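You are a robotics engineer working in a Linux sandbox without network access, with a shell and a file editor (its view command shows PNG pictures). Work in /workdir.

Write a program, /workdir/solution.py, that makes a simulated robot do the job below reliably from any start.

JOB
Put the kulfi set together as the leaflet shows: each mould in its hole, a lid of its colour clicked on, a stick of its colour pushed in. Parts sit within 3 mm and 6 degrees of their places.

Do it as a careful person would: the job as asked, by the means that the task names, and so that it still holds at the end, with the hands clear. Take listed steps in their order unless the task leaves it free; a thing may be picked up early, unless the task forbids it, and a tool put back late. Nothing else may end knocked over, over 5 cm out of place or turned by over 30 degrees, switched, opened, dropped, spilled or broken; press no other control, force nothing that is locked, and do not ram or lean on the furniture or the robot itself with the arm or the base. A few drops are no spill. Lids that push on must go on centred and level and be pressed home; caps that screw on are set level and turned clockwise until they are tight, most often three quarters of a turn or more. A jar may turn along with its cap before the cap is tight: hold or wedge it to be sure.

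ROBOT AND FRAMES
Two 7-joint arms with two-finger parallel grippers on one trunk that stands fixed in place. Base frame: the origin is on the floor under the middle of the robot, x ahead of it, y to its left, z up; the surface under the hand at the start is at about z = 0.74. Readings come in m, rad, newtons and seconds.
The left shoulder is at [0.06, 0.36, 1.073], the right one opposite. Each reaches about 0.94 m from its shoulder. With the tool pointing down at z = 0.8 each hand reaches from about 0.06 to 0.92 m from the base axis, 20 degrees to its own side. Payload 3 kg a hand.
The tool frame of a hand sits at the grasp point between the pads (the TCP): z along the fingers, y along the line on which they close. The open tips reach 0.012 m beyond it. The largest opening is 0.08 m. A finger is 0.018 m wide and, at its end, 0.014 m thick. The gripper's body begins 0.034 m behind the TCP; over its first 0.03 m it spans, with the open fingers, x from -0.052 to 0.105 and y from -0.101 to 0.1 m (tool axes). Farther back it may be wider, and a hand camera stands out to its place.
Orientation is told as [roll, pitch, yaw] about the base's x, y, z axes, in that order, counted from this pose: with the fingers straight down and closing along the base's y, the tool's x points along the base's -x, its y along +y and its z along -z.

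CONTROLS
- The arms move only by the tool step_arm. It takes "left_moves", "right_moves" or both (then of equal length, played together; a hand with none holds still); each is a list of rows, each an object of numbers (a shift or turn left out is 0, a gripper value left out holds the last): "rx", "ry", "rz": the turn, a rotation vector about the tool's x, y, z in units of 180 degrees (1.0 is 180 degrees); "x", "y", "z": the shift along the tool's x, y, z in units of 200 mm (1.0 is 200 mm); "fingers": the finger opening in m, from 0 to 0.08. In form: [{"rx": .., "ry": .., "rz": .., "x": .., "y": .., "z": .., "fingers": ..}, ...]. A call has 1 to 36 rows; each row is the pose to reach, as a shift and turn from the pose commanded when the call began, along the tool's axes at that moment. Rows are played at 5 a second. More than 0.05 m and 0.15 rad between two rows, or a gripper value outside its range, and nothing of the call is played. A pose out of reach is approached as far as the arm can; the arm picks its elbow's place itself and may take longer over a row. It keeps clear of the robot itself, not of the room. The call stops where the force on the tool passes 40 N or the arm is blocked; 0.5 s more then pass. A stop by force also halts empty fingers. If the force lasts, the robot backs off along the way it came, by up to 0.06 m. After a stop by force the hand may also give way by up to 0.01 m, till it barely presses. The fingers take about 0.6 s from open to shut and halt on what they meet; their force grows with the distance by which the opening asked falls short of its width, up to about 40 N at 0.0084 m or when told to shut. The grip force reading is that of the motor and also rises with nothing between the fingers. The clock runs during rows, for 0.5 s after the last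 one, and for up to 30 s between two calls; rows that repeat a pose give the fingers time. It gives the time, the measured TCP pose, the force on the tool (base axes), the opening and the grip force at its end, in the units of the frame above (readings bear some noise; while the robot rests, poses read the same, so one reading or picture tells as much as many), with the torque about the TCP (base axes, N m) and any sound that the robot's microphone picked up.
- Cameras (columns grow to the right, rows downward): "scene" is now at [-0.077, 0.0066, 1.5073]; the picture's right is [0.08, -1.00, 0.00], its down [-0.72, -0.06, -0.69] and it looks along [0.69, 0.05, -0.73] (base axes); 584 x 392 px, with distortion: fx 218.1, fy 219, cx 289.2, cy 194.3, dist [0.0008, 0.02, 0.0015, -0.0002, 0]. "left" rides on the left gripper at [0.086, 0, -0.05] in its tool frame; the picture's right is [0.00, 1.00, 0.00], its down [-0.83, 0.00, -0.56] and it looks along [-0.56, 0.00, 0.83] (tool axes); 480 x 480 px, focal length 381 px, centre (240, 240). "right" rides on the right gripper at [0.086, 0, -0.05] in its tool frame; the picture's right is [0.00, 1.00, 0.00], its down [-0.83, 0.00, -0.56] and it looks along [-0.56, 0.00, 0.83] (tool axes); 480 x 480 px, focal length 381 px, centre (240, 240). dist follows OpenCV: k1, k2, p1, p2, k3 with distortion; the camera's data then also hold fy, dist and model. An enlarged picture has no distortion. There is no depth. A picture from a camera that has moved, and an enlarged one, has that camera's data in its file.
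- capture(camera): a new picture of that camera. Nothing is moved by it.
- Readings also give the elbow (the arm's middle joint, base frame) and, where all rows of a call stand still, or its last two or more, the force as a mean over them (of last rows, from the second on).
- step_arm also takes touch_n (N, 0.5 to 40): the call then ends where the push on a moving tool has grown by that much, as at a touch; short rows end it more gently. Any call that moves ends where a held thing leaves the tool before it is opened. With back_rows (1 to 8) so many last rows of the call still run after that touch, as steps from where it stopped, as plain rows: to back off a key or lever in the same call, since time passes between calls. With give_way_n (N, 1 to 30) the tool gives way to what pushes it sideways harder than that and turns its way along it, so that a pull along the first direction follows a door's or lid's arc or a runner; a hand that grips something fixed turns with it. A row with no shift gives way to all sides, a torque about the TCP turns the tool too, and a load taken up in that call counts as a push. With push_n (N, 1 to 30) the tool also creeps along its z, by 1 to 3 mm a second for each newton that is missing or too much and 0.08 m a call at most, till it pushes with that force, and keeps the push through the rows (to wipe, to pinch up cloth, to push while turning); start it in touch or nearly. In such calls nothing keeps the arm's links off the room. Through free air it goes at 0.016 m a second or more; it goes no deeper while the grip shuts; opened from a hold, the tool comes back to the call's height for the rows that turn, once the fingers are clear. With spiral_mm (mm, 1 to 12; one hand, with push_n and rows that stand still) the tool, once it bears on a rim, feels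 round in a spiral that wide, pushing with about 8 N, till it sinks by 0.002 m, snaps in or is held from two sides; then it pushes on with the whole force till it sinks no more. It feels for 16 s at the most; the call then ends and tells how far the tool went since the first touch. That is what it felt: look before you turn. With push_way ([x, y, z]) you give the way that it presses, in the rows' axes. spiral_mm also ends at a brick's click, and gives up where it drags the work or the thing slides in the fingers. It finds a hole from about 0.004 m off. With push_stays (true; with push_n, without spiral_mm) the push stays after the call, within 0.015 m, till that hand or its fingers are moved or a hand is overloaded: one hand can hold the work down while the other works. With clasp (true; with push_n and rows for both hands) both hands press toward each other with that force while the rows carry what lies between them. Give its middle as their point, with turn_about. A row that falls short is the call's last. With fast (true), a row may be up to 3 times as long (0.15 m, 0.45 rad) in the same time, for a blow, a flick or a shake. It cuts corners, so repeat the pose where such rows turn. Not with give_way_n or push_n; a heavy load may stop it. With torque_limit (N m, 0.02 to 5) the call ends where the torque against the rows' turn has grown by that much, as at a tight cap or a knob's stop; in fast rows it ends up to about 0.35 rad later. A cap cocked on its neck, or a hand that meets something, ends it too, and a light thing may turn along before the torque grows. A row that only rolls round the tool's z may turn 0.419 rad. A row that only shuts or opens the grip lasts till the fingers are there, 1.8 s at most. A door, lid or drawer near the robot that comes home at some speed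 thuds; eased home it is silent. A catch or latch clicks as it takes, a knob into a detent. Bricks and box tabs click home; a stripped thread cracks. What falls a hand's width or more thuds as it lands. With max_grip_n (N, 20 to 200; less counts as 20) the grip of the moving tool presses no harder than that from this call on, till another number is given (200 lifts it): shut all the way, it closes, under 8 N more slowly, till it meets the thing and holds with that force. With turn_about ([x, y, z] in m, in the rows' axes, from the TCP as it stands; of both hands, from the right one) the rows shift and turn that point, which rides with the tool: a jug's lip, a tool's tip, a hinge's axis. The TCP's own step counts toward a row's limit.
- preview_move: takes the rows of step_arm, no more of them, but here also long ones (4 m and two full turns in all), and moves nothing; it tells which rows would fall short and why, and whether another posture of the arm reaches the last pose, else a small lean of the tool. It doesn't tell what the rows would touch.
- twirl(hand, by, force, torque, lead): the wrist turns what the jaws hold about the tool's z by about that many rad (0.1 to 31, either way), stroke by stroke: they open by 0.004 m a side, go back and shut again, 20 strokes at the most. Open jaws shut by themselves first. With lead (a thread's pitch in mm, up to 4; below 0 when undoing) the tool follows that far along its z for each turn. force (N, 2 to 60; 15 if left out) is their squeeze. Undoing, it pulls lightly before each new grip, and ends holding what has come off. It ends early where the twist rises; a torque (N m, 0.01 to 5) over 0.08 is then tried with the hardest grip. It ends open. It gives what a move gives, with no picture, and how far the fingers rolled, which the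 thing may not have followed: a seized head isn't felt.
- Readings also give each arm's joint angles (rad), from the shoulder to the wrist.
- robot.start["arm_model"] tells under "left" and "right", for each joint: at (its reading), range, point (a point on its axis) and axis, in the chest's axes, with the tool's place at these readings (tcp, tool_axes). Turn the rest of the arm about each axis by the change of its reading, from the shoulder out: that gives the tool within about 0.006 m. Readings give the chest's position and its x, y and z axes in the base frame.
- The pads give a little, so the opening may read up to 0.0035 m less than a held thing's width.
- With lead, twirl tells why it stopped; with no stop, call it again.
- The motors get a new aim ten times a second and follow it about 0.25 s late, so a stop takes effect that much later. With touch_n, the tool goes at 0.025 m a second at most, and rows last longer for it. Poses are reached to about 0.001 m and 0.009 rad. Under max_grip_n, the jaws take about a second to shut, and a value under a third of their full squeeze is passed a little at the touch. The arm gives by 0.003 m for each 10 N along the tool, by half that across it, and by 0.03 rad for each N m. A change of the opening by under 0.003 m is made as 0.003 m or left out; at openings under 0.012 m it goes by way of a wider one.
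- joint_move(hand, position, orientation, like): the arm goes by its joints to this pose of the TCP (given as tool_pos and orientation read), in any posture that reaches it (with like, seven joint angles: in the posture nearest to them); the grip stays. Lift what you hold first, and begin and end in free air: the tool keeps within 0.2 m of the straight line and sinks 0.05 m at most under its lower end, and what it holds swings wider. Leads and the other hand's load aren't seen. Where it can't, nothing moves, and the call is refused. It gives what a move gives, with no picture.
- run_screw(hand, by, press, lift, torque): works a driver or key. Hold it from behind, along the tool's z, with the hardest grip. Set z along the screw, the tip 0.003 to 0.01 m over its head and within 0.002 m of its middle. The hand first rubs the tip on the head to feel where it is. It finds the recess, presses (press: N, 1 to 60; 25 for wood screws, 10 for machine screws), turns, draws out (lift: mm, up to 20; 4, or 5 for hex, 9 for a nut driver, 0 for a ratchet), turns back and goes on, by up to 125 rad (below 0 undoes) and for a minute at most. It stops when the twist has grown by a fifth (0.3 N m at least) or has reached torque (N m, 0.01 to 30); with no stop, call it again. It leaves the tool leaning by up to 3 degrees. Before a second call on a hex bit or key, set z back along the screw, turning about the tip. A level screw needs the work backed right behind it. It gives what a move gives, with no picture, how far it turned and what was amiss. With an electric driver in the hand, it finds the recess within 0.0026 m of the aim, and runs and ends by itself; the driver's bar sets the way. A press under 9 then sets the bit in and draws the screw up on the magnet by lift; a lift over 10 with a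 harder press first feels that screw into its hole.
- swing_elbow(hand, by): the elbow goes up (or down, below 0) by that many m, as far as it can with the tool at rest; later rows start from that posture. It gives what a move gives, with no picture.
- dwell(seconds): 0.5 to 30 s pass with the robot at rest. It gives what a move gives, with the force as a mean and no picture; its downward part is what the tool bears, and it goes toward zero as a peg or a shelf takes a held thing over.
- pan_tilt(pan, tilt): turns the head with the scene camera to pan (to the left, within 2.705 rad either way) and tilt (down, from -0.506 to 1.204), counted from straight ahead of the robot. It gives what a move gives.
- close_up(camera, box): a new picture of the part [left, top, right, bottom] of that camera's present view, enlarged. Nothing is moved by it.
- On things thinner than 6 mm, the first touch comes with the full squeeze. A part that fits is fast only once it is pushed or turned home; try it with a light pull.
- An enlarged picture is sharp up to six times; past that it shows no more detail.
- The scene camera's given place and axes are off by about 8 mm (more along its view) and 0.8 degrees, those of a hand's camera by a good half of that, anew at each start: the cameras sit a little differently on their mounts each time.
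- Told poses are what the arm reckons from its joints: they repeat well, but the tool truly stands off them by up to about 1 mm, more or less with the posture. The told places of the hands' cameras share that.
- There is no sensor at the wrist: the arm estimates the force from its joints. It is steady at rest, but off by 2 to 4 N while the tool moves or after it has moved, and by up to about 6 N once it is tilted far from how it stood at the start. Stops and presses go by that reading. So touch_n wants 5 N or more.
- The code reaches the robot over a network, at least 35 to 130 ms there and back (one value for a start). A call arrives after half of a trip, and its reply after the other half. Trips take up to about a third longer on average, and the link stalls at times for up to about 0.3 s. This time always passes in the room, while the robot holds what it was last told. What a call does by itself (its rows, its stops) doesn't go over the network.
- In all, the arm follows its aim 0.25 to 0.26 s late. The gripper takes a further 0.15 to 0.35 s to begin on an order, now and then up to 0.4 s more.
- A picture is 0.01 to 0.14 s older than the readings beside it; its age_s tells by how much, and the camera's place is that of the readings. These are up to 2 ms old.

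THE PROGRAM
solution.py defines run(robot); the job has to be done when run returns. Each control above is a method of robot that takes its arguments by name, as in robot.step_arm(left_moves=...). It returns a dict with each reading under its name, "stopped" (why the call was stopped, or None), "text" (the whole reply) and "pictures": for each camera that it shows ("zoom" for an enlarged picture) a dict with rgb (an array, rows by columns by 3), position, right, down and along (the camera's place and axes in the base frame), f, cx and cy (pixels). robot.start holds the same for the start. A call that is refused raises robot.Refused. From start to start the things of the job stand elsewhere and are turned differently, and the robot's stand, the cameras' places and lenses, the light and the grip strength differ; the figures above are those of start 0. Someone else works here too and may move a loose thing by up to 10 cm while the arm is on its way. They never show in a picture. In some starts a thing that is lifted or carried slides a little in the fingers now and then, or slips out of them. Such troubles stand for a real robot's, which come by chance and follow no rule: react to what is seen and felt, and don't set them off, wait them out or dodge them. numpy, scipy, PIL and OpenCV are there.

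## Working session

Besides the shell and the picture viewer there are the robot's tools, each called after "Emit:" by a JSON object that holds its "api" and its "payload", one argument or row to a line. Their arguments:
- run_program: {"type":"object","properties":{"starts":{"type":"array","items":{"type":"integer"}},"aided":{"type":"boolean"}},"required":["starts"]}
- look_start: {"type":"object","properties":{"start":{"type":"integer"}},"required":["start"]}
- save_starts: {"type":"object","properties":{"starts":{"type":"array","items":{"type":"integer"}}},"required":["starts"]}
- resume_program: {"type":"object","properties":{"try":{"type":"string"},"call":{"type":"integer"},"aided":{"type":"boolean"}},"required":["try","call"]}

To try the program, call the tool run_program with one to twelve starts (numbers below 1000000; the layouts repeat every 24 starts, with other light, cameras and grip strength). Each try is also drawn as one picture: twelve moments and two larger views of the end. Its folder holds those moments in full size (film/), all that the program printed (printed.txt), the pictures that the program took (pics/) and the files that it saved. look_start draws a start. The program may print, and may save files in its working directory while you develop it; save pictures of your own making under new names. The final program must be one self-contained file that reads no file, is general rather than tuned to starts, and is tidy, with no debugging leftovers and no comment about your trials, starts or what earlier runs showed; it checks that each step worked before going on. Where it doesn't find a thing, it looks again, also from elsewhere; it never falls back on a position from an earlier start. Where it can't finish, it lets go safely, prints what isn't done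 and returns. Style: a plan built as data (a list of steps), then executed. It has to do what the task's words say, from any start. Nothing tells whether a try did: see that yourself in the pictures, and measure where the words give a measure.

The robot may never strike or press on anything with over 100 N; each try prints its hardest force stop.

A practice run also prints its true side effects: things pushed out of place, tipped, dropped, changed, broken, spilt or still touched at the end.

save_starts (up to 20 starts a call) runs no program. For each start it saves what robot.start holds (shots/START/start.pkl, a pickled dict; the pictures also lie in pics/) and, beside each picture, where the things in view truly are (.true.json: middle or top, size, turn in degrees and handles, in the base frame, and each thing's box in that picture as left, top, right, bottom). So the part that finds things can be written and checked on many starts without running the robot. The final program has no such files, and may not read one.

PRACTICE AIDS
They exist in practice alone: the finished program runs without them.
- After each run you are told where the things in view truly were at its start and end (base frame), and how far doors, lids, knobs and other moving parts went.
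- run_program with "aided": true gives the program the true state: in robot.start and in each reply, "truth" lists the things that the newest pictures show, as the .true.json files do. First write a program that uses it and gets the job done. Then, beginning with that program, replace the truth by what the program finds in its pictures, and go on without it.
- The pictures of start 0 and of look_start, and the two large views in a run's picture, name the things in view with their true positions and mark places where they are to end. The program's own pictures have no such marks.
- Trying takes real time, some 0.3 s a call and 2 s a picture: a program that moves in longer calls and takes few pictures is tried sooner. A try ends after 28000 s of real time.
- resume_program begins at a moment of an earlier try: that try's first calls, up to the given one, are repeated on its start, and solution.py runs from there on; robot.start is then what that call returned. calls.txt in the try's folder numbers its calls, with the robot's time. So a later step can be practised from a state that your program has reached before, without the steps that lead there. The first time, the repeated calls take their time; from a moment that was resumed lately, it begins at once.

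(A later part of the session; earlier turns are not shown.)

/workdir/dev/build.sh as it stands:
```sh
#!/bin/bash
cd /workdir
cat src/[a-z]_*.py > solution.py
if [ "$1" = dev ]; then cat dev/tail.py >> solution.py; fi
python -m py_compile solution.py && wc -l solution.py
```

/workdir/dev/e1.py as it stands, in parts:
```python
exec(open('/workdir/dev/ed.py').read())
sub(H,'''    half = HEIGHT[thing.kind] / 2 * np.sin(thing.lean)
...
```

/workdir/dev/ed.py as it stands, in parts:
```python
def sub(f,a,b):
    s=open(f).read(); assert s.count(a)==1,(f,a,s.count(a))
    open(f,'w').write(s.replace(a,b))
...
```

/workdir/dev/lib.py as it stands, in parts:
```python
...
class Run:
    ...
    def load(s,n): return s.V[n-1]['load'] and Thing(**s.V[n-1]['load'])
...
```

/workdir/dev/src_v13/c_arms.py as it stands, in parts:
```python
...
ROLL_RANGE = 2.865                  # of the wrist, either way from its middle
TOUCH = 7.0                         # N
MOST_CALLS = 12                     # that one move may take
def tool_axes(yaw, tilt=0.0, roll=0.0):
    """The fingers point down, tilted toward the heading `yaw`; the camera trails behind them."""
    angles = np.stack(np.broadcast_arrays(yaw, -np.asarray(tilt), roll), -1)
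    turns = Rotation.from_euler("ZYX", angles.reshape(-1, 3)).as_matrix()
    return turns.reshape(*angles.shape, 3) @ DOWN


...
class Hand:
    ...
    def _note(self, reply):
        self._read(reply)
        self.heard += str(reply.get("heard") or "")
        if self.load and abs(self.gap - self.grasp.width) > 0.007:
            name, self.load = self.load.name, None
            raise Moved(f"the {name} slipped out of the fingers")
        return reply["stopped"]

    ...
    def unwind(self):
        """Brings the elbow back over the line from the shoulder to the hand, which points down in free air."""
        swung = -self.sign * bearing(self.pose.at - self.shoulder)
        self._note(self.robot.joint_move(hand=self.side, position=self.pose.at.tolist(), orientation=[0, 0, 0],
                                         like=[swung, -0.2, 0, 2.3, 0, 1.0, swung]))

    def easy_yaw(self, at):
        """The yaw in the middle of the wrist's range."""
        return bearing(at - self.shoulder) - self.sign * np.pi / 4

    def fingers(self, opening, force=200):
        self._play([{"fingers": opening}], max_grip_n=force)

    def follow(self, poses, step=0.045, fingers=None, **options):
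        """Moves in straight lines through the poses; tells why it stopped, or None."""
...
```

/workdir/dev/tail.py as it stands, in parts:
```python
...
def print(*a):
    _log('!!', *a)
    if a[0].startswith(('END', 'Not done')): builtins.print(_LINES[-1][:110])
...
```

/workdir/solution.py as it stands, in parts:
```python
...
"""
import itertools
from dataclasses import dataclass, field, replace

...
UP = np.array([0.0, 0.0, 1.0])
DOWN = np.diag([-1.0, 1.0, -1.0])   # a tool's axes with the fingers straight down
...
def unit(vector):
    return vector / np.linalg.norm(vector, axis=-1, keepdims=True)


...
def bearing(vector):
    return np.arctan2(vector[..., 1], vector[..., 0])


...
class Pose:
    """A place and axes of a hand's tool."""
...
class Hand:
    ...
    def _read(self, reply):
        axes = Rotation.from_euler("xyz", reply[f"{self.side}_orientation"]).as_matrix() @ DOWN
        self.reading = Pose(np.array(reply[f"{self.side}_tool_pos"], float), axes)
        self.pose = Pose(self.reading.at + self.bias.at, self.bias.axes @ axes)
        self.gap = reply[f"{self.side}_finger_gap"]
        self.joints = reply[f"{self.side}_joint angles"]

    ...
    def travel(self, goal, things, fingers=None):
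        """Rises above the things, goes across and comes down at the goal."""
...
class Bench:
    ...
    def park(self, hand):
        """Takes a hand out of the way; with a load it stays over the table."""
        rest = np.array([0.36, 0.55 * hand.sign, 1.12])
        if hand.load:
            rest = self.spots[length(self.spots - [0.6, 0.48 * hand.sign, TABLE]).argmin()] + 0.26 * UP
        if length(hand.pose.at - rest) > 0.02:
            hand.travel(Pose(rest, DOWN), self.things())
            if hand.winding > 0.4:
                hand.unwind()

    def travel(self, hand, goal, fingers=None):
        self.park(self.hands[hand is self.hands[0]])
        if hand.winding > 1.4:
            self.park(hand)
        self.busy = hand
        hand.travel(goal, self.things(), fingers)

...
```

Emit:
{"api": "resume_program", "payload": {
  "try": "061_start246",
  "call": 350,
  "aided": true
}}

```text
start 246: the program ran to its end; ended at 640 s after 11 calls; force stops 0; side effects: kulfi lid pink is still touched; picture: runs/062_start246/film.png
truly, at the start (base frame, m): kulfi stand middle [0.792, -0.051, 0.765], turned 82.0 degrees; red mould middle [0.568, 0.315, 0.78], turned -6.0 degrees; red stick middle [0.514, 0.086, 0.791], turned -87.0 degrees; yellow mould middle [0.692, 0.296, 0.78], turned -30.0 degrees; yellow stick middle [0.508, 0.221, 0.791], turned -87.0 degrees; green mould middle [0.833, 0.109, 0.78], turned -171.0 degrees; green stick middle [0.517, 0.041, 0.791], turned -87.0 degrees; blue mould middle [0.688, 0.194, 0.78], turned 62.0 degrees; blue stick middle [0.512, 0.131, 0.791], turned -87.0 degrees; pink mould middle [0.644, 0.388, 0.78], turned 163.0 degrees; pink stick middle [0.519, -0.004, 0.791], turned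 -87.0 degrees; purple mould middle [0.568, 0.436, 0.78], turned 155.0 degrees; purple stick middle [0.51, 0.176, 0.791], turned -87.0 degrees; red lid middle [0.548, -0.335, 0.749], turned 14.0 degrees; yellow lid middle [0.769, -0.357, 0.749], turned 130.0 degrees; green lid middle [0.641, -0.295, 0.749], turned 162.0 degrees
truly, at the end (base frame, m): kulfi stand middle [0.688, -0.006, 0.765], turned 122.0 degrees; red mould middle [0.679, 0.072, 0.788], turned -17.0 degrees; red stick middle [0.514, 0.086, 0.791], turned -87.0 degrees; yellow mould middle [0.717, 0.013, 0.788], turned -51.0 degrees; yellow stick middle [0.508, 0.221, 0.791], turned -87.0 degrees; green mould middle [0.754, -0.046, 0.788], turned 157.0 degrees; green stick middle [0.517, 0.041, 0.791], turned -87.0 degrees; blue mould middle [0.62, 0.035, 0.788], turned 23.0 degrees; blue stick middle [0.512, 0.131, 0.791], turned -87.0 degrees; pink mould middle [0.658, -0.025, 0.788], turned 103.0 degrees; pink stick middle [0.519, -0.004, 0.791], turned -87.0 degrees; purple mould middle [0.695, -0.084, 0.788], turned 64.0 degrees; purple stick middle [0.51, 0.176, 0.791], turned -87.0 degrees; red lid middle [0.679, 0.072, 0.829], turned 41.0 degrees; yellow lid middle [0.717, 0.013, 0.829], turned 170.0 degrees; green lid middle [0.754, -0.046, 0.829], turned -180.0 degrees
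start [-1.639, -1.061, 2.115, 1.492, 0.782, 1.087, 1.244] [ 0.59 -0.11  0.88] 0.049
parked [-2.098, -0.346, 1.819, 2.128, 0.407, 0.965, -0.499] [0.6  0.48 1.  ]
plain refused it found no way there; nothing moved
part 0.38 refused it found no way there; nothing moved
part 0.38 refused it found no way there; nothing moved
part 0.38 refused it found no way there; nothing moved
part 0.38 refused it found no way there; nothing moved
part 0.38 refused it found no way there; nothing moved
part 0.38 refused it found no way there; nothing moved
swing [-2.724, -0.117, 2.494, 2.142, 0.084, 0.908, -0.281] [0.173, 0.3641, 1.3791]
swing [-2.723, -0.117, 2.492, 2.142, 0.084, 0.908, -0.281] [0.174, 0.3641, 1.379]
plain refused it found no way there; nothing moved
```

```bash
cd /workdir; cat runs/0[3-5]*/log.txt | grep unwind | sed 's/.*unwind//' | tr -d '[],' | awk '$5<2.35' | sort | uniq | head -30; cat src/[a-z]_*.py > solution.py; cat >> solution.py <<'E'

def run(robot):
    np.set_printoptions(precision=2, suppress=True)
    h = Hand(robot, "left")
    print([(j['range']) for j in robot.start['arm_model']['left']['joints']] if 'arm_model' in robot.start else 'no model')
    def jm(tag, at, like, ori=(0, 0, 0)):
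        try:
            kw = dict(like=list(map(float, like))) if like is not None else {}
            r = robot.joint_move(hand="left", position=list(map(float, at)), orientation=list(ori), **kw)
            h._read(r); print(tag, 'OK', h.joints, h.pose.at, h.gap, r['clock']); return True
        except robot.Refused as e:
            print(tag, 'refused', str(e)[:30]); return False
    home = np.array([0.6, 0.48, 1.0])
    h.travel(Pose(home, DOWN), [])
    wound = np.array(h.joints); print('parked', h.joints, h.pose.at)
    def want(at):
        swung = -h.sign * bearing(at - h.shoulder)
        return np.array([swung, -0.2, 0, 2.3, 0, 1.0, swung])
    for off in ([0, 0, 0.1], [0, 0, 0.2], [-0.1, 0, 0], [-0.1, 0, 0.1], [-0.24, 0.07, 0.12], [0, -0.12, 0.1], [0.1, 0, 0]):
        at = home + off
        if jm('to %s' % off, at, want(at)):
            if not jm('   back', home, wound): return
    for off in ([0, 0, 0.1], [0, 0, 0.2], [-0.1, 0, 0], [-0.1, 0, 0.1], [-0.24, 0.07, 0.12]):
        at = home + off
        h.travel(Pose(at, DOWN), []); w = np.array(h.joints)
        if jm('at %s %s' % (off, w), at, want(at)):
            if not jm('   back', at, w): return
E
echo ok
```

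```text
 left -0.679 0.11 0.468 2.135 -0.065 0.911 -0.176
 left -0.728 0.113 0.518 2.135 -0.079 0.908 -0.166
 left -0.845 0.126 0.637 2.131 -0.096 0.911 -0.15
 left -1.21 0.187 1.019 2.131 -0.208 0.923 -0.075
 left -2.149 -0.314 1.874 2.126 0.374 0.948 -0.485
 left -2.159 -0.307 1.885 2.121 0.361 0.955 -0.478
 left 0.213 0.112 -0.44 2.131 0.051 0.908 -0.253
 left 0.574 0.147 -0.813 2.135 0.136 0.908 -0.319
 left 0.627 0.155 -0.866 2.131 0.147 0.92 -0.326
 left 0.873 0.229 -1.129 2.128 0.253 0.927 -0.396
 right -0.686 0.091 0.469 2.162 -0.056 0.902 -0.185
 right -1.951 -0.627 1.635 2.126 0.724 1.091 -0.688
ok
```

Emit:
{"api": "resume_program", "payload": {
  "try": "061_start246",
  "call": 350,
  "aided": true
}}

```text
start 246: the program crashed; ended at 632 s after 0 calls; force stops 0; side effects: kulfi lid pink is still touched; picture: runs/063_start246/film.png
truly, at the start (base frame, m): kulfi stand middle [0.792, -0.051, 0.765], turned 82.0 degrees; red mould middle [0.568, 0.315, 0.78], turned -6.0 degrees; red stick middle [0.514, 0.086, 0.791], turned -87.0 degrees; yellow mould middle [0.692, 0.296, 0.78], turned -30.0 degrees; yellow stick middle [0.508, 0.221, 0.791], turned -87.0 degrees; green mould middle [0.833, 0.109, 0.78], turned -171.0 degrees; green stick middle [0.517, 0.041, 0.791], turned -87.0 degrees; blue mould middle [0.688, 0.194, 0.78], turned 62.0 degrees; blue stick middle [0.512, 0.131, 0.791], turned -87.0 degrees; pink mould middle [0.644, 0.388, 0.78], turned 163.0 degrees; pink stick middle [0.519, -0.004, 0.791], turned -87.0 degrees; purple mould middle [0.568, 0.436, 0.78], turned 155.0 degrees; purple stick middle [0.51, 0.176, 0.791], turned -87.0 degrees; red lid middle [0.548, -0.335, 0.749], turned 14.0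 degrees; yellow lid middle [0.769, -0.357, 0.749], turned 130.0 degrees; green lid middle [0.641, -0.295, 0.749], turned 162.0 degrees
truly, at the end (base frame, m): kulfi stand middle [0.688, -0.006, 0.765], turned 122.0 degrees; red mould middle [0.679, 0.072, 0.788], turned -17.0 degrees; yellow mould middle [0.717, 0.013, 0.788], turned -51.0 degrees; blue mould middle [0.62, 0.035, 0.788], turned 23.0 degrees; pink mould middle [0.658, -0.025, 0.788], turned 103.0 degrees; purple mould middle [0.695, -0.084, 0.788], turned 64.0 degrees; red lid middle [0.679, 0.072, 0.829], turned 41.0 degrees; yellow lid middle [0.717, 0.013, 0.829], turned 170.0 degrees; green lid middle [0.754, -0.046, 0.829], turned -180.0 degrees; blue lid middle [0.527, -0.118, 0.749], turned 175.0 degrees; pink lid middle [0.589, -0.106, 0.867], turned 107.0 degrees; purple lid middle [0.695, -0.084, 0.829], turned 86.0 degrees; stick holder middle [0.514, 0.11, 0.76], turned -87.0 degrees; leaflet middle [1.017, 0.024, 0.873], turned -90.0 degrees
Traceback (most recent call last):
  File "solution.py", line 2067, in run
    print([(j['range']) for j in robot.start['arm_model']['left']['joints']] if 'arm_model' in robot.start else 'no model')
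                                 ~~~~~~~~~~~~~~~~~~~~~~~~~~~~~~~~^^^^^^^^^^
KeyError: 'joints'
```

```bash
cd /workdir; sed -i "/robot.start\['arm_model'\]/d" solution.py; python - <<'E'
import pickle
s=pickle.load(open('shots/0/start.pkl','rb')); m=s['arm_model']['left']; print(m)
E
```

```text
{'at': [-0.00995, -0.22829, 0.07749, 2.4953, 0.02286, 0.87424, 0.05079], 'range': [[-2.86234, 2.86234], [-1.72788, 1.72788], [-2.86234, 2.86234], [0.10472, 3.03687], [-2.86234, 2.86234], [-0.57596, 3.12414], [-3.64774, 2.07694]], 'point': [[0.06, 0.36, 0.0], [0.06, 0.36, 0.0], [-0.0115, 0.3593, 0.3078], [0.0687, 0.3537, 0.3264], [0.4155, 0.3341, 0.1432], [0.4155, 0.3341, 0.1432], [0.5034, 0.3296, 0.0362]], 'axis': [[0.0, 0.0, -1.0], [-0.0099, 1.0, 0.0], [0.2263, 0.0022, -0.9741], [0.0655, 0.9977, 0.0175], [-0.7659, 0.039, 0.6418], [0.0509, 0.9987, 0.0], [0.0002, 0.0, 1.0]], 'slides': [False, False, False, False, False, False, False], 'tcp': [0.5034, 0.3296, -0.0638], 'tool_axes': [[-1.0, 0.0001, 0.0002], [0.0001, 1.0, 0.0], [-0.0002, 0.0, -1.0]]}
```

Emit:
{"api": "resume_program", "payload": {
  "try": "061_start246",
  "call": 350,
  "aided": true
}}

```text
start 246: the program ran to its end; ended at 717 s after 29 calls; force stops 0; side effects: kulfi lid pink is still touched; picture: runs/064_start246/film.png
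truly, at the start (base frame, m): kulfi stand middle [0.792, -0.051, 0.765], turned 82.0 degrees; red mould middle [0.568, 0.315, 0.78], turned -6.0 degrees; red stick middle [0.514, 0.086, 0.791], turned -87.0 degrees; yellow mould middle [0.692, 0.296, 0.78], turned -30.0 degrees; yellow stick middle [0.508, 0.221, 0.791], turned -87.0 degrees; green mould middle [0.833, 0.109, 0.78], turned -171.0 degrees; green stick middle [0.517, 0.041, 0.791], turned -87.0 degrees; blue mould middle [0.688, 0.194, 0.78], turned 62.0 degrees; blue stick middle [0.512, 0.131, 0.791], turned -87.0 degrees; pink mould middle [0.644, 0.388, 0.78], turned 163.0 degrees; pink stick middle [0.519, -0.004, 0.791], turned -87.0 degrees; purple mould middle [0.568, 0.436, 0.78], turned 155.0 degrees; purple stick middle [0.51, 0.176, 0.791], turned -87.0 degrees; red lid middle [0.548, -0.335, 0.749], turned 14.0 degrees; yellow lid middle [0.769, -0.357, 0.749], turned 130.0 degrees; green lid middle [0.641, -0.295, 0.749], turned 162.0 degrees
truly, at the end (base frame, m): kulfi stand middle [0.688, -0.006, 0.765], turned 122.0 degrees; red mould middle [0.679, 0.072, 0.788], turned -17.0 degrees; red stick middle [0.514, 0.086, 0.791], turned -87.0 degrees; yellow mould middle [0.717, 0.013, 0.788], turned -51.0 degrees; yellow stick middle [0.508, 0.221, 0.791], turned -87.0 degrees; green mould middle [0.754, -0.046, 0.788], turned 157.0 degrees; green stick middle [0.517, 0.041, 0.791], turned -87.0 degrees; blue mould middle [0.62, 0.035, 0.788], turned 23.0 degrees; blue stick middle [0.512, 0.131, 0.791], turned -87.0 degrees; pink mould middle [0.658, -0.025, 0.788], turned 103.0 degrees; pink stick middle [0.519, -0.004, 0.791], turned -87.0 degrees; purple mould middle [0.695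, -0.084, 0.788], turned 64.0 degrees; purple stick middle [0.51, 0.176, 0.791], turned -87.0 degrees; red lid middle [0.679, 0.072, 0.829], turned 41.0 degrees; yellow lid middle [0.717, 0.013, 0.829], turned 170.0 degrees; green lid middle [0.754, -0.046, 0.829], turned -180.0 degrees
parked [-2.098, -0.346, 1.819, 2.128, 0.408, 0.967, -0.501] [0.6  0.48 1.  ]
to [0, 0, 0.1] OK [-0.784, -0.007, 0.565, 2.0, 0.002, 1.145, -0.222] [0.6  0.48 1.1 ] 0.049 640.5
   back OK [-2.089, -0.375, 1.803, 2.122, 0.443, 0.977, -0.529] [0.6  0.48 1.  ] 0.049 643.4
to [0, 0, 0.2] OK [-0.538, -0.031, 0.312, 1.773, 0.009, 1.4, -0.23] [0.6  0.48 1.2 ] 0.049 647.2
   back OK [-2.096, -0.372, 1.81, 2.122, 0.442, 0.976, -0.532] [0.6  0.48 1.  ] 0.049 650.6
to [-0.1, 0, 0] OK [-0.284, -0.178, 0.017, 2.47, 0.003, 0.85, -0.271] [0.5  0.48 1.  ] 0.049 654.3
   back OK [-2.087, -0.367, 1.803, 2.128, 0.44, 0.969, -0.529] [0.6  0.48 1.  ] 0.049 658.0
to [-0.1, 0, 0.1] OK [-0.295, -0.295, 0.026, 2.314, 0.009, 1.126, -0.276] [0.5  0.48 1.1 ] 0.049 661.7
   back OK [-2.098, -0.368, 1.812, 2.121, 0.438, 0.977, -0.527] [0.6  0.48 1.  ] 0.049 665.3
to [-0.24, 0.07, 0.12] OK [-0.574, -0.639, 0.009, 2.546, 0.005, 1.236, -0.569] [0.36 0.55 1.12] 0.049 669.0
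   back OK [-2.093, -0.363, 1.808, 2.126, 0.431, 0.969, -0.522] [0.6  0.48 1.  ] 0.049 672.7
to [0, -0.12, 0.1] OK [-0.056, -0.045, 0.056, 2.046, -0.002, 1.136, 0.003] [0.6  0.36 1.1 ] 0.049 676.8
   back OK [-2.094, -0.367, 1.81, 2.122, 0.435, 0.977, -0.522] [0.6  0.48 1.  ] 0.049 681.0
to [0.1, 0, 0] refused it found no way there; nothing
at [0, 0, 0.1] [-1.82 -0.27  1.5   2.    0.29  1.18 -0.43] OK [-0.716, -0.005, 0.496, 1.998, 0.003, 1.147, -0.22] [0.6  0.48 1.1 ] 0.049 686.3
   back OK [-1.812, -0.234, 1.51, 1.993, 0.257, 1.173, -0.403] [0.6  0.48 1.1 ] 0.049 688.8
at [0, 0, 0.2] [-1.74 -0.24  1.38  1.77  0.24  1.42 -0.39] OK [-0.513, -0.031, 0.291, 1.773, 0.007, 1.4, -0.222] [0.6  0.48 1.2 ] 0.049 694.0
   back OK [-1.733, -0.236, 1.382, 1.766, 0.234, 1.422, -0.393] [0.6  0.48 1.2 ] 0.049 696.7
at [-0.1, 0, 0] [-1.44 -0.43  1.14  2.45  0.49  0.94 -0.64] OK [-0.281, -0.18, 0.016, 2.47, 0.003, 0.85, -0.269] [0.5  0.48 1.  ] 0.049 701.8
   back OK [-1.429, -0.421, 1.138, 2.449, 0.478, 0.935, -0.625] [0.5  0.48 1.  ] 0.049 704.4
at [-0.1, 0, 0.1] [-1.35 -0.55  0.95  2.29  0.47  1.22 -0.65] OK [-0.3, -0.298, 0.031, 2.318, 0.01, 1.122, -0.276] [0.5  0.48 1.1 ] 0.049 708.9
   back OK [-1.388, -0.574, 0.977, 2.292, 0.497, 1.239, -0.668] [0.5  0.48 1.1 ] 0.049 711.4
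at [-0.24, 0.07, 0.12] [-1.32 -0.8   0.61  2.52  0.44  1.34 -0.97] OK [-0.572, -0.642, 0.009, 2.55, 0.003, 1.232, -0.564] [0.36 0.55 1.12] 0.049 715.5
   back OK [-1.246, -0.77, 0.557, 2.532, 0.393, 1.316, -0.93] [0.36 0.55 1.12] 0.049 717.3
```

```bash
cd /workdir; python - <<'E'
exec(open('dev/ed.py').read())
sub(A,'''        """Brings the elbow back over the line from the shoulder to the hand, which points down in free air."""
        swung = -self.sign * bearing(self.pose.at - self.shoulder)
        self._note(self.robot.joint_move(hand=self.side, position=self.pose.at.tolist(), orientation=[0, 0, 0],
                                         like=[swung, -0.2, 0, 2.3, 0, 1.0, swung]))
''','''        """Brings the elbow back over the line from the shoulder to the hand, which points down in free air.

        That is easier higher up and nearer to the shoulder.  An arm that finds no way goes on as it is.
        """
        out = (self.pose.at - self.shoulder) * [1, 1, 0]
        swung = -self.sign * bearing(out)
        for at in self.pose.at + np.outer((0.0, 0.04, 0.08, 0.12), UP - unit(out)):
            with contextlib.suppress(self.robot.Refused):
                self._note(self.robot.joint_move(hand=self.side, position=at.tolist(), orientation=[0, 0, 0],
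                                                 like=[swung, -0.2, 0, 2.3, 0, 1.0, swung]))
                if self.winding < WOUND:
                    return
''')
sub(A,'''TOUCH = 7.0  ''','''WOUND = 0.4                         # rad; an upper arm that has turned more about itself is turned back
TOUCH = 7.0  ''')
sub(J,'if hand.winding > 0.4:','if hand.winding > WOUND:')
sub(H,'import itertools\n','import contextlib\nimport itertools\n')
E
sed -n 1,10p src/c_arms.py; cat src/[a-z]_*.py > solution.py; cat >> solution.py <<'E'

def run(robot):
    np.set_printoptions(precision=2, suppress=True)
    h = Hand(robot, "left")
    for at in ([0.6, 0.48, 1.0], [0.62, 0.40, 1.0], [0.56, 0.48, 1.0], [0.66, 0.48, 1.0], [0.36, 0.55, 1.12]):
        for k in range(2):
            h.travel(Pose(np.array([0.55, -0.15, 0.95]), tool_axes(-1.2 + k, 0.3)), [])
            h.travel(Pose(np.array(at), DOWN), []); w = h.joints
            if h.winding > WOUND: h.unwind()
            print(at, w[:3], '->', h.joints[:3], h.pose.at, h.gap)
    h = Hand(robot, "right")
    for at, like in (([0.36, -0.55, 1.12], [-2.424, 1.232, 2.257, 2.477, -0.82, 1.674, 0.216]), ([0.6, -0.48, 1.0], [-2.098, -0.346, 1.819, 2.128, 0.408, 0.967, -0.501])) * 3:
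        h.travel(Pose(np.array(at), DOWN), [])
        try: h._read(robot.joint_move(hand='right', position=at, orientation=[0, 0, 0], like=like))
        except robot.Refused: print('no wind')
        w = h.joints; h.unwind(); print(at, w[:3], '->', h.joints[:3], h.pose.at)
E
```

```text
# ---------------------------------------------------------------- the arms

WRIST_BACK, WRIST_ASIDE, ARM_LENGTH = 0.207, 0.088, 0.719
WRIST_RADIUS = 0.070                # of its housing, with some to spare
ROLL_RANGE = 2.865                  # of the wrist, either way from its middle
WOUND = 0.4                         # rad; an upper arm that has turned more about itself is turned back
TOUCH = 7.0                         # N
MOST_CALLS = 12                     # that one move may take
```

Emit:
{"api": "resume_program", "payload": {
  "try": "061_start246",
  "call": 351,
  "aided": true
}}

```text
start 246: the program ran to its end; ended at 804 s after 41 calls; force stops 0; side effects: kulfi lid pink is still touched; picture: runs/065_start246/film.png
truly, at the start (base frame, m): kulfi stand middle [0.792, -0.051, 0.765], turned 82.0 degrees; red mould middle [0.568, 0.315, 0.78], turned -6.0 degrees; red stick middle [0.514, 0.086, 0.791], turned -87.0 degrees; yellow mould middle [0.692, 0.296, 0.78], turned -30.0 degrees; yellow stick middle [0.508, 0.221, 0.791], turned -87.0 degrees; green mould middle [0.833, 0.109, 0.78], turned -171.0 degrees; green stick middle [0.517, 0.041, 0.791], turned -87.0 degrees; blue mould middle [0.688, 0.194, 0.78], turned 62.0 degrees; blue stick middle [0.512, 0.131, 0.791], turned -87.0 degrees; pink mould middle [0.644, 0.388, 0.78], turned 163.0 degrees; pink stick middle [0.519, -0.004, 0.791], turned -87.0 degrees; purple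 mould middle [0.568, 0.436, 0.78], turned 155.0 degrees; purple stick middle [0.51, 0.176, 0.791], turned -87.0 degrees; red lid middle [0.548, -0.335, 0.749], turned 14.0 degrees; yellow lid middle [0.769, -0.357, 0.749], turned 130.0 degrees; green lid middle [0.641, -0.295, 0.749], turned 162.0 degrees
truly, at the end (base frame, m): kulfi stand middle [0.688, -0.006, 0.765], turned 122.0 degrees; red mould middle [0.679, 0.072, 0.788], turned -17.0 degrees; red stick middle [0.514, 0.086, 0.791], turned -87.0 degrees; yellow mould middle [0.717, 0.013, 0.788], turned -51.0 degrees; yellow stick middle [0.508, 0.221, 0.791], turned -87.0 degrees; green mould middle [0.754, -0.046, 0.788], turned 157.0 degrees; green stick middle [0.517, 0.041, 0.791], turned -87.0 degrees; blue mould middle [0.62, 0.035, 0.788], turned 23.0 degrees; blue stick middle [0.512, 0.131, 0.791], turned -87.0 degrees; pink mould middle [0.658, -0.025, 0.788], turned 103.0 degrees; pink stick middle [0.519, -0.004, 0.791], turned -87.0 degrees; purple mould middle [0.695, -0.084, 0.788], turned 64.0 degrees; purple stick middle [0.51, 0.176, 0.791], turned -87.0 degrees; red lid middle [0.679, 0.072, 0.829], turned 41.0 degrees; yellow lid middle [0.717, 0.013, 0.829], turned 170.0 degrees; green lid middle [0.754, -0.046, 0.829], turned -180.0 degrees
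[0.6, 0.48, 1.0] [-2.098, -0.335, 1.82] -> [-0.339, -0.073, 0.117] [0.56 0.47 1.04] 0.049
[0.6, 0.48, 1.0] [-0.33, 0.093, 0.113] -> [-0.33, 0.093, 0.113] [0.6  0.48 1.  ] 0.049
[0.62, 0.4, 1.0] [-0.255, 0.119, 0.187] -> [-0.255, 0.119, 0.187] [0.62 0.4  1.  ] 0.049
[0.62, 0.4, 1.0] [-0.241, 0.12, 0.175] -> [-0.241, 0.12, 0.175] [0.62 0.4  1.  ] 0.049
[0.56, 0.48, 1.0] [-0.374, -0.012, 0.134] -> [-0.374, -0.012, 0.134] [0.56 0.48 1.  ] 0.049
[0.56, 0.48, 1.0] [-0.374, -0.012, 0.136] -> [-0.374, -0.012, 0.136] [0.56 0.48 1.  ] 0.049
[0.66, 0.48, 1.0] [-0.403, 0.271, 0.22] -> [-0.403, 0.271, 0.22] [0.66 0.48 1.  ] 0.049
[0.66, 0.48, 1.0] [-0.408, 0.264, 0.225] -> [-0.408, 0.264, 0.225] [0.66 0.48 1.  ] 0.049
[0.36, 0.55, 1.12] [-0.565, -0.648, 0.002] -> [-0.565, -0.648, 0.002] [0.36 0.55 1.12] 0.049
[0.36, 0.55, 1.12] [-0.642, -0.641, 0.063] -> [-0.642, -0.641, 0.063] [0.36 0.55 1.12] 0.049
[0.36, -0.55, 1.12] [-2.412, 1.227, 2.258] -> [-0.576, -0.639, 0.01] [ 0.36 -0.55  1.12]
[0.6, -0.48, 1.0] [-2.098, -0.365, 1.815] -> [-0.206, 0.096, -0.014] [ 0.6  -0.48  1.  ]
[0.36, -0.55, 1.12] [-2.41, 1.223, 2.26] -> [-0.574, -0.641, 0.007] [ 0.36 -0.55  1.12]
[0.6, -0.48, 1.0] [-2.084, -0.374, 1.798] -> [-0.262, 0.098, 0.044] [ 0.6  -0.48  1.  ]
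[0.36, -0.55, 1.12] [-2.405, 1.227, 2.258] -> [-0.574, -0.641, 0.009] [ 0.36 -0.55  1.12]
[0.6, -0.48, 1.0] [-2.087, -0.368, 1.803] -> [-0.229, 0.094, 0.01] [ 0.6  -0.48  1.  ]
```

```bash
cd /workdir; dev/build.sh; awk 'length>120' solution.py; cp solution.py dev/solution_v14.py; rm -rf dev/src_v14; cp -r src dev/src_v14
```

```text
2072 solution.py
```

Emit:
{"api": "run_program", "payload": {
  "starts": [246],
  "aided": true
}}

```text
start 246: the program ran to its end; ended at 767 s after 448 calls; force stops 0; side effects: none; picture: runs/066_start246/film.png
truly, at the start (base frame, m): kulfi stand middle [0.792, -0.051, 0.765], turned 82.0 degrees; red mould middle [0.568, 0.315, 0.78], turned -6.0 degrees; red stick middle [0.514, 0.086, 0.791], turned -87.0 degrees; yellow mould middle [0.692, 0.296, 0.78], turned -30.0 degrees; yellow stick middle [0.508, 0.221, 0.791], turned -87.0 degrees; green mould middle [0.833, 0.109, 0.78], turned -171.0 degrees; green stick middle [0.517, 0.041, 0.791], turned -87.0 degrees; blue mould middle [0.688, 0.194, 0.78], turned 62.0 degrees; blue stick middle [0.512, 0.131, 0.791], turned -87.0 degrees; pink mould middle [0.644, 0.388, 0.78], turned 163.0 degrees; pink stick middle [0.519, -0.004, 0.791], turned -87.0 degrees; purple mould middle [0.568, 0.436, 0.78], turned 155.0 degrees; purple stick middle [0.51, 0.176, 0.791], turned -87.0 degrees; red lid middle [0.548, -0.335, 0.749], turned 14.0 degrees; yellow lid middle [0.769, -0.357, 0.749], turned 130.0 degrees; green lid middle [0.641, -0.295, 0.749], turned 162.0 degrees
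truly, at the end (base frame, m): kulfi stand middle [0.688, -0.005, 0.765], turned 123.0 degrees; red mould middle [0.68, 0.072, 0.788], turned -17.0 degrees; red stick middle [0.681, 0.072, 0.826], turned -77.0 degrees; yellow mould middle [0.717, 0.014, 0.788], turned -51.0 degrees; yellow stick middle [0.718, 0.014, 0.826], turned -118.0 degrees; green mould middle [0.756, -0.045, 0.788], turned 165.0 degrees; green stick middle [0.757, -0.045, 0.826], turned -106.0 degrees; blue mould middle [0.622, 0.035, 0.788], turned 24.0 degrees; blue stick middle [0.622, 0.035, 0.826], turned -97.0 degrees; pink mould middle [0.659, -0.024, 0.788], turned 102.0 degrees; pink stick middle [0.66, -0.024, 0.826], turned -88.0 degrees; purple mould middle [0.697, -0.083, 0.788], turned 75.0 degrees; purple stick middle [0.698, -0.083, 0.826], turned -106.0 degrees; red lid middle [0.68, 0.072, 0.829], turned 42.0 degrees; yellow lid middle [0.717, 0.014, 0.829], turned 156.0 degrees; green lid middle [0.756, -0.045, 0.829], turned 177.0 degrees
The kulfi set is put together.
```

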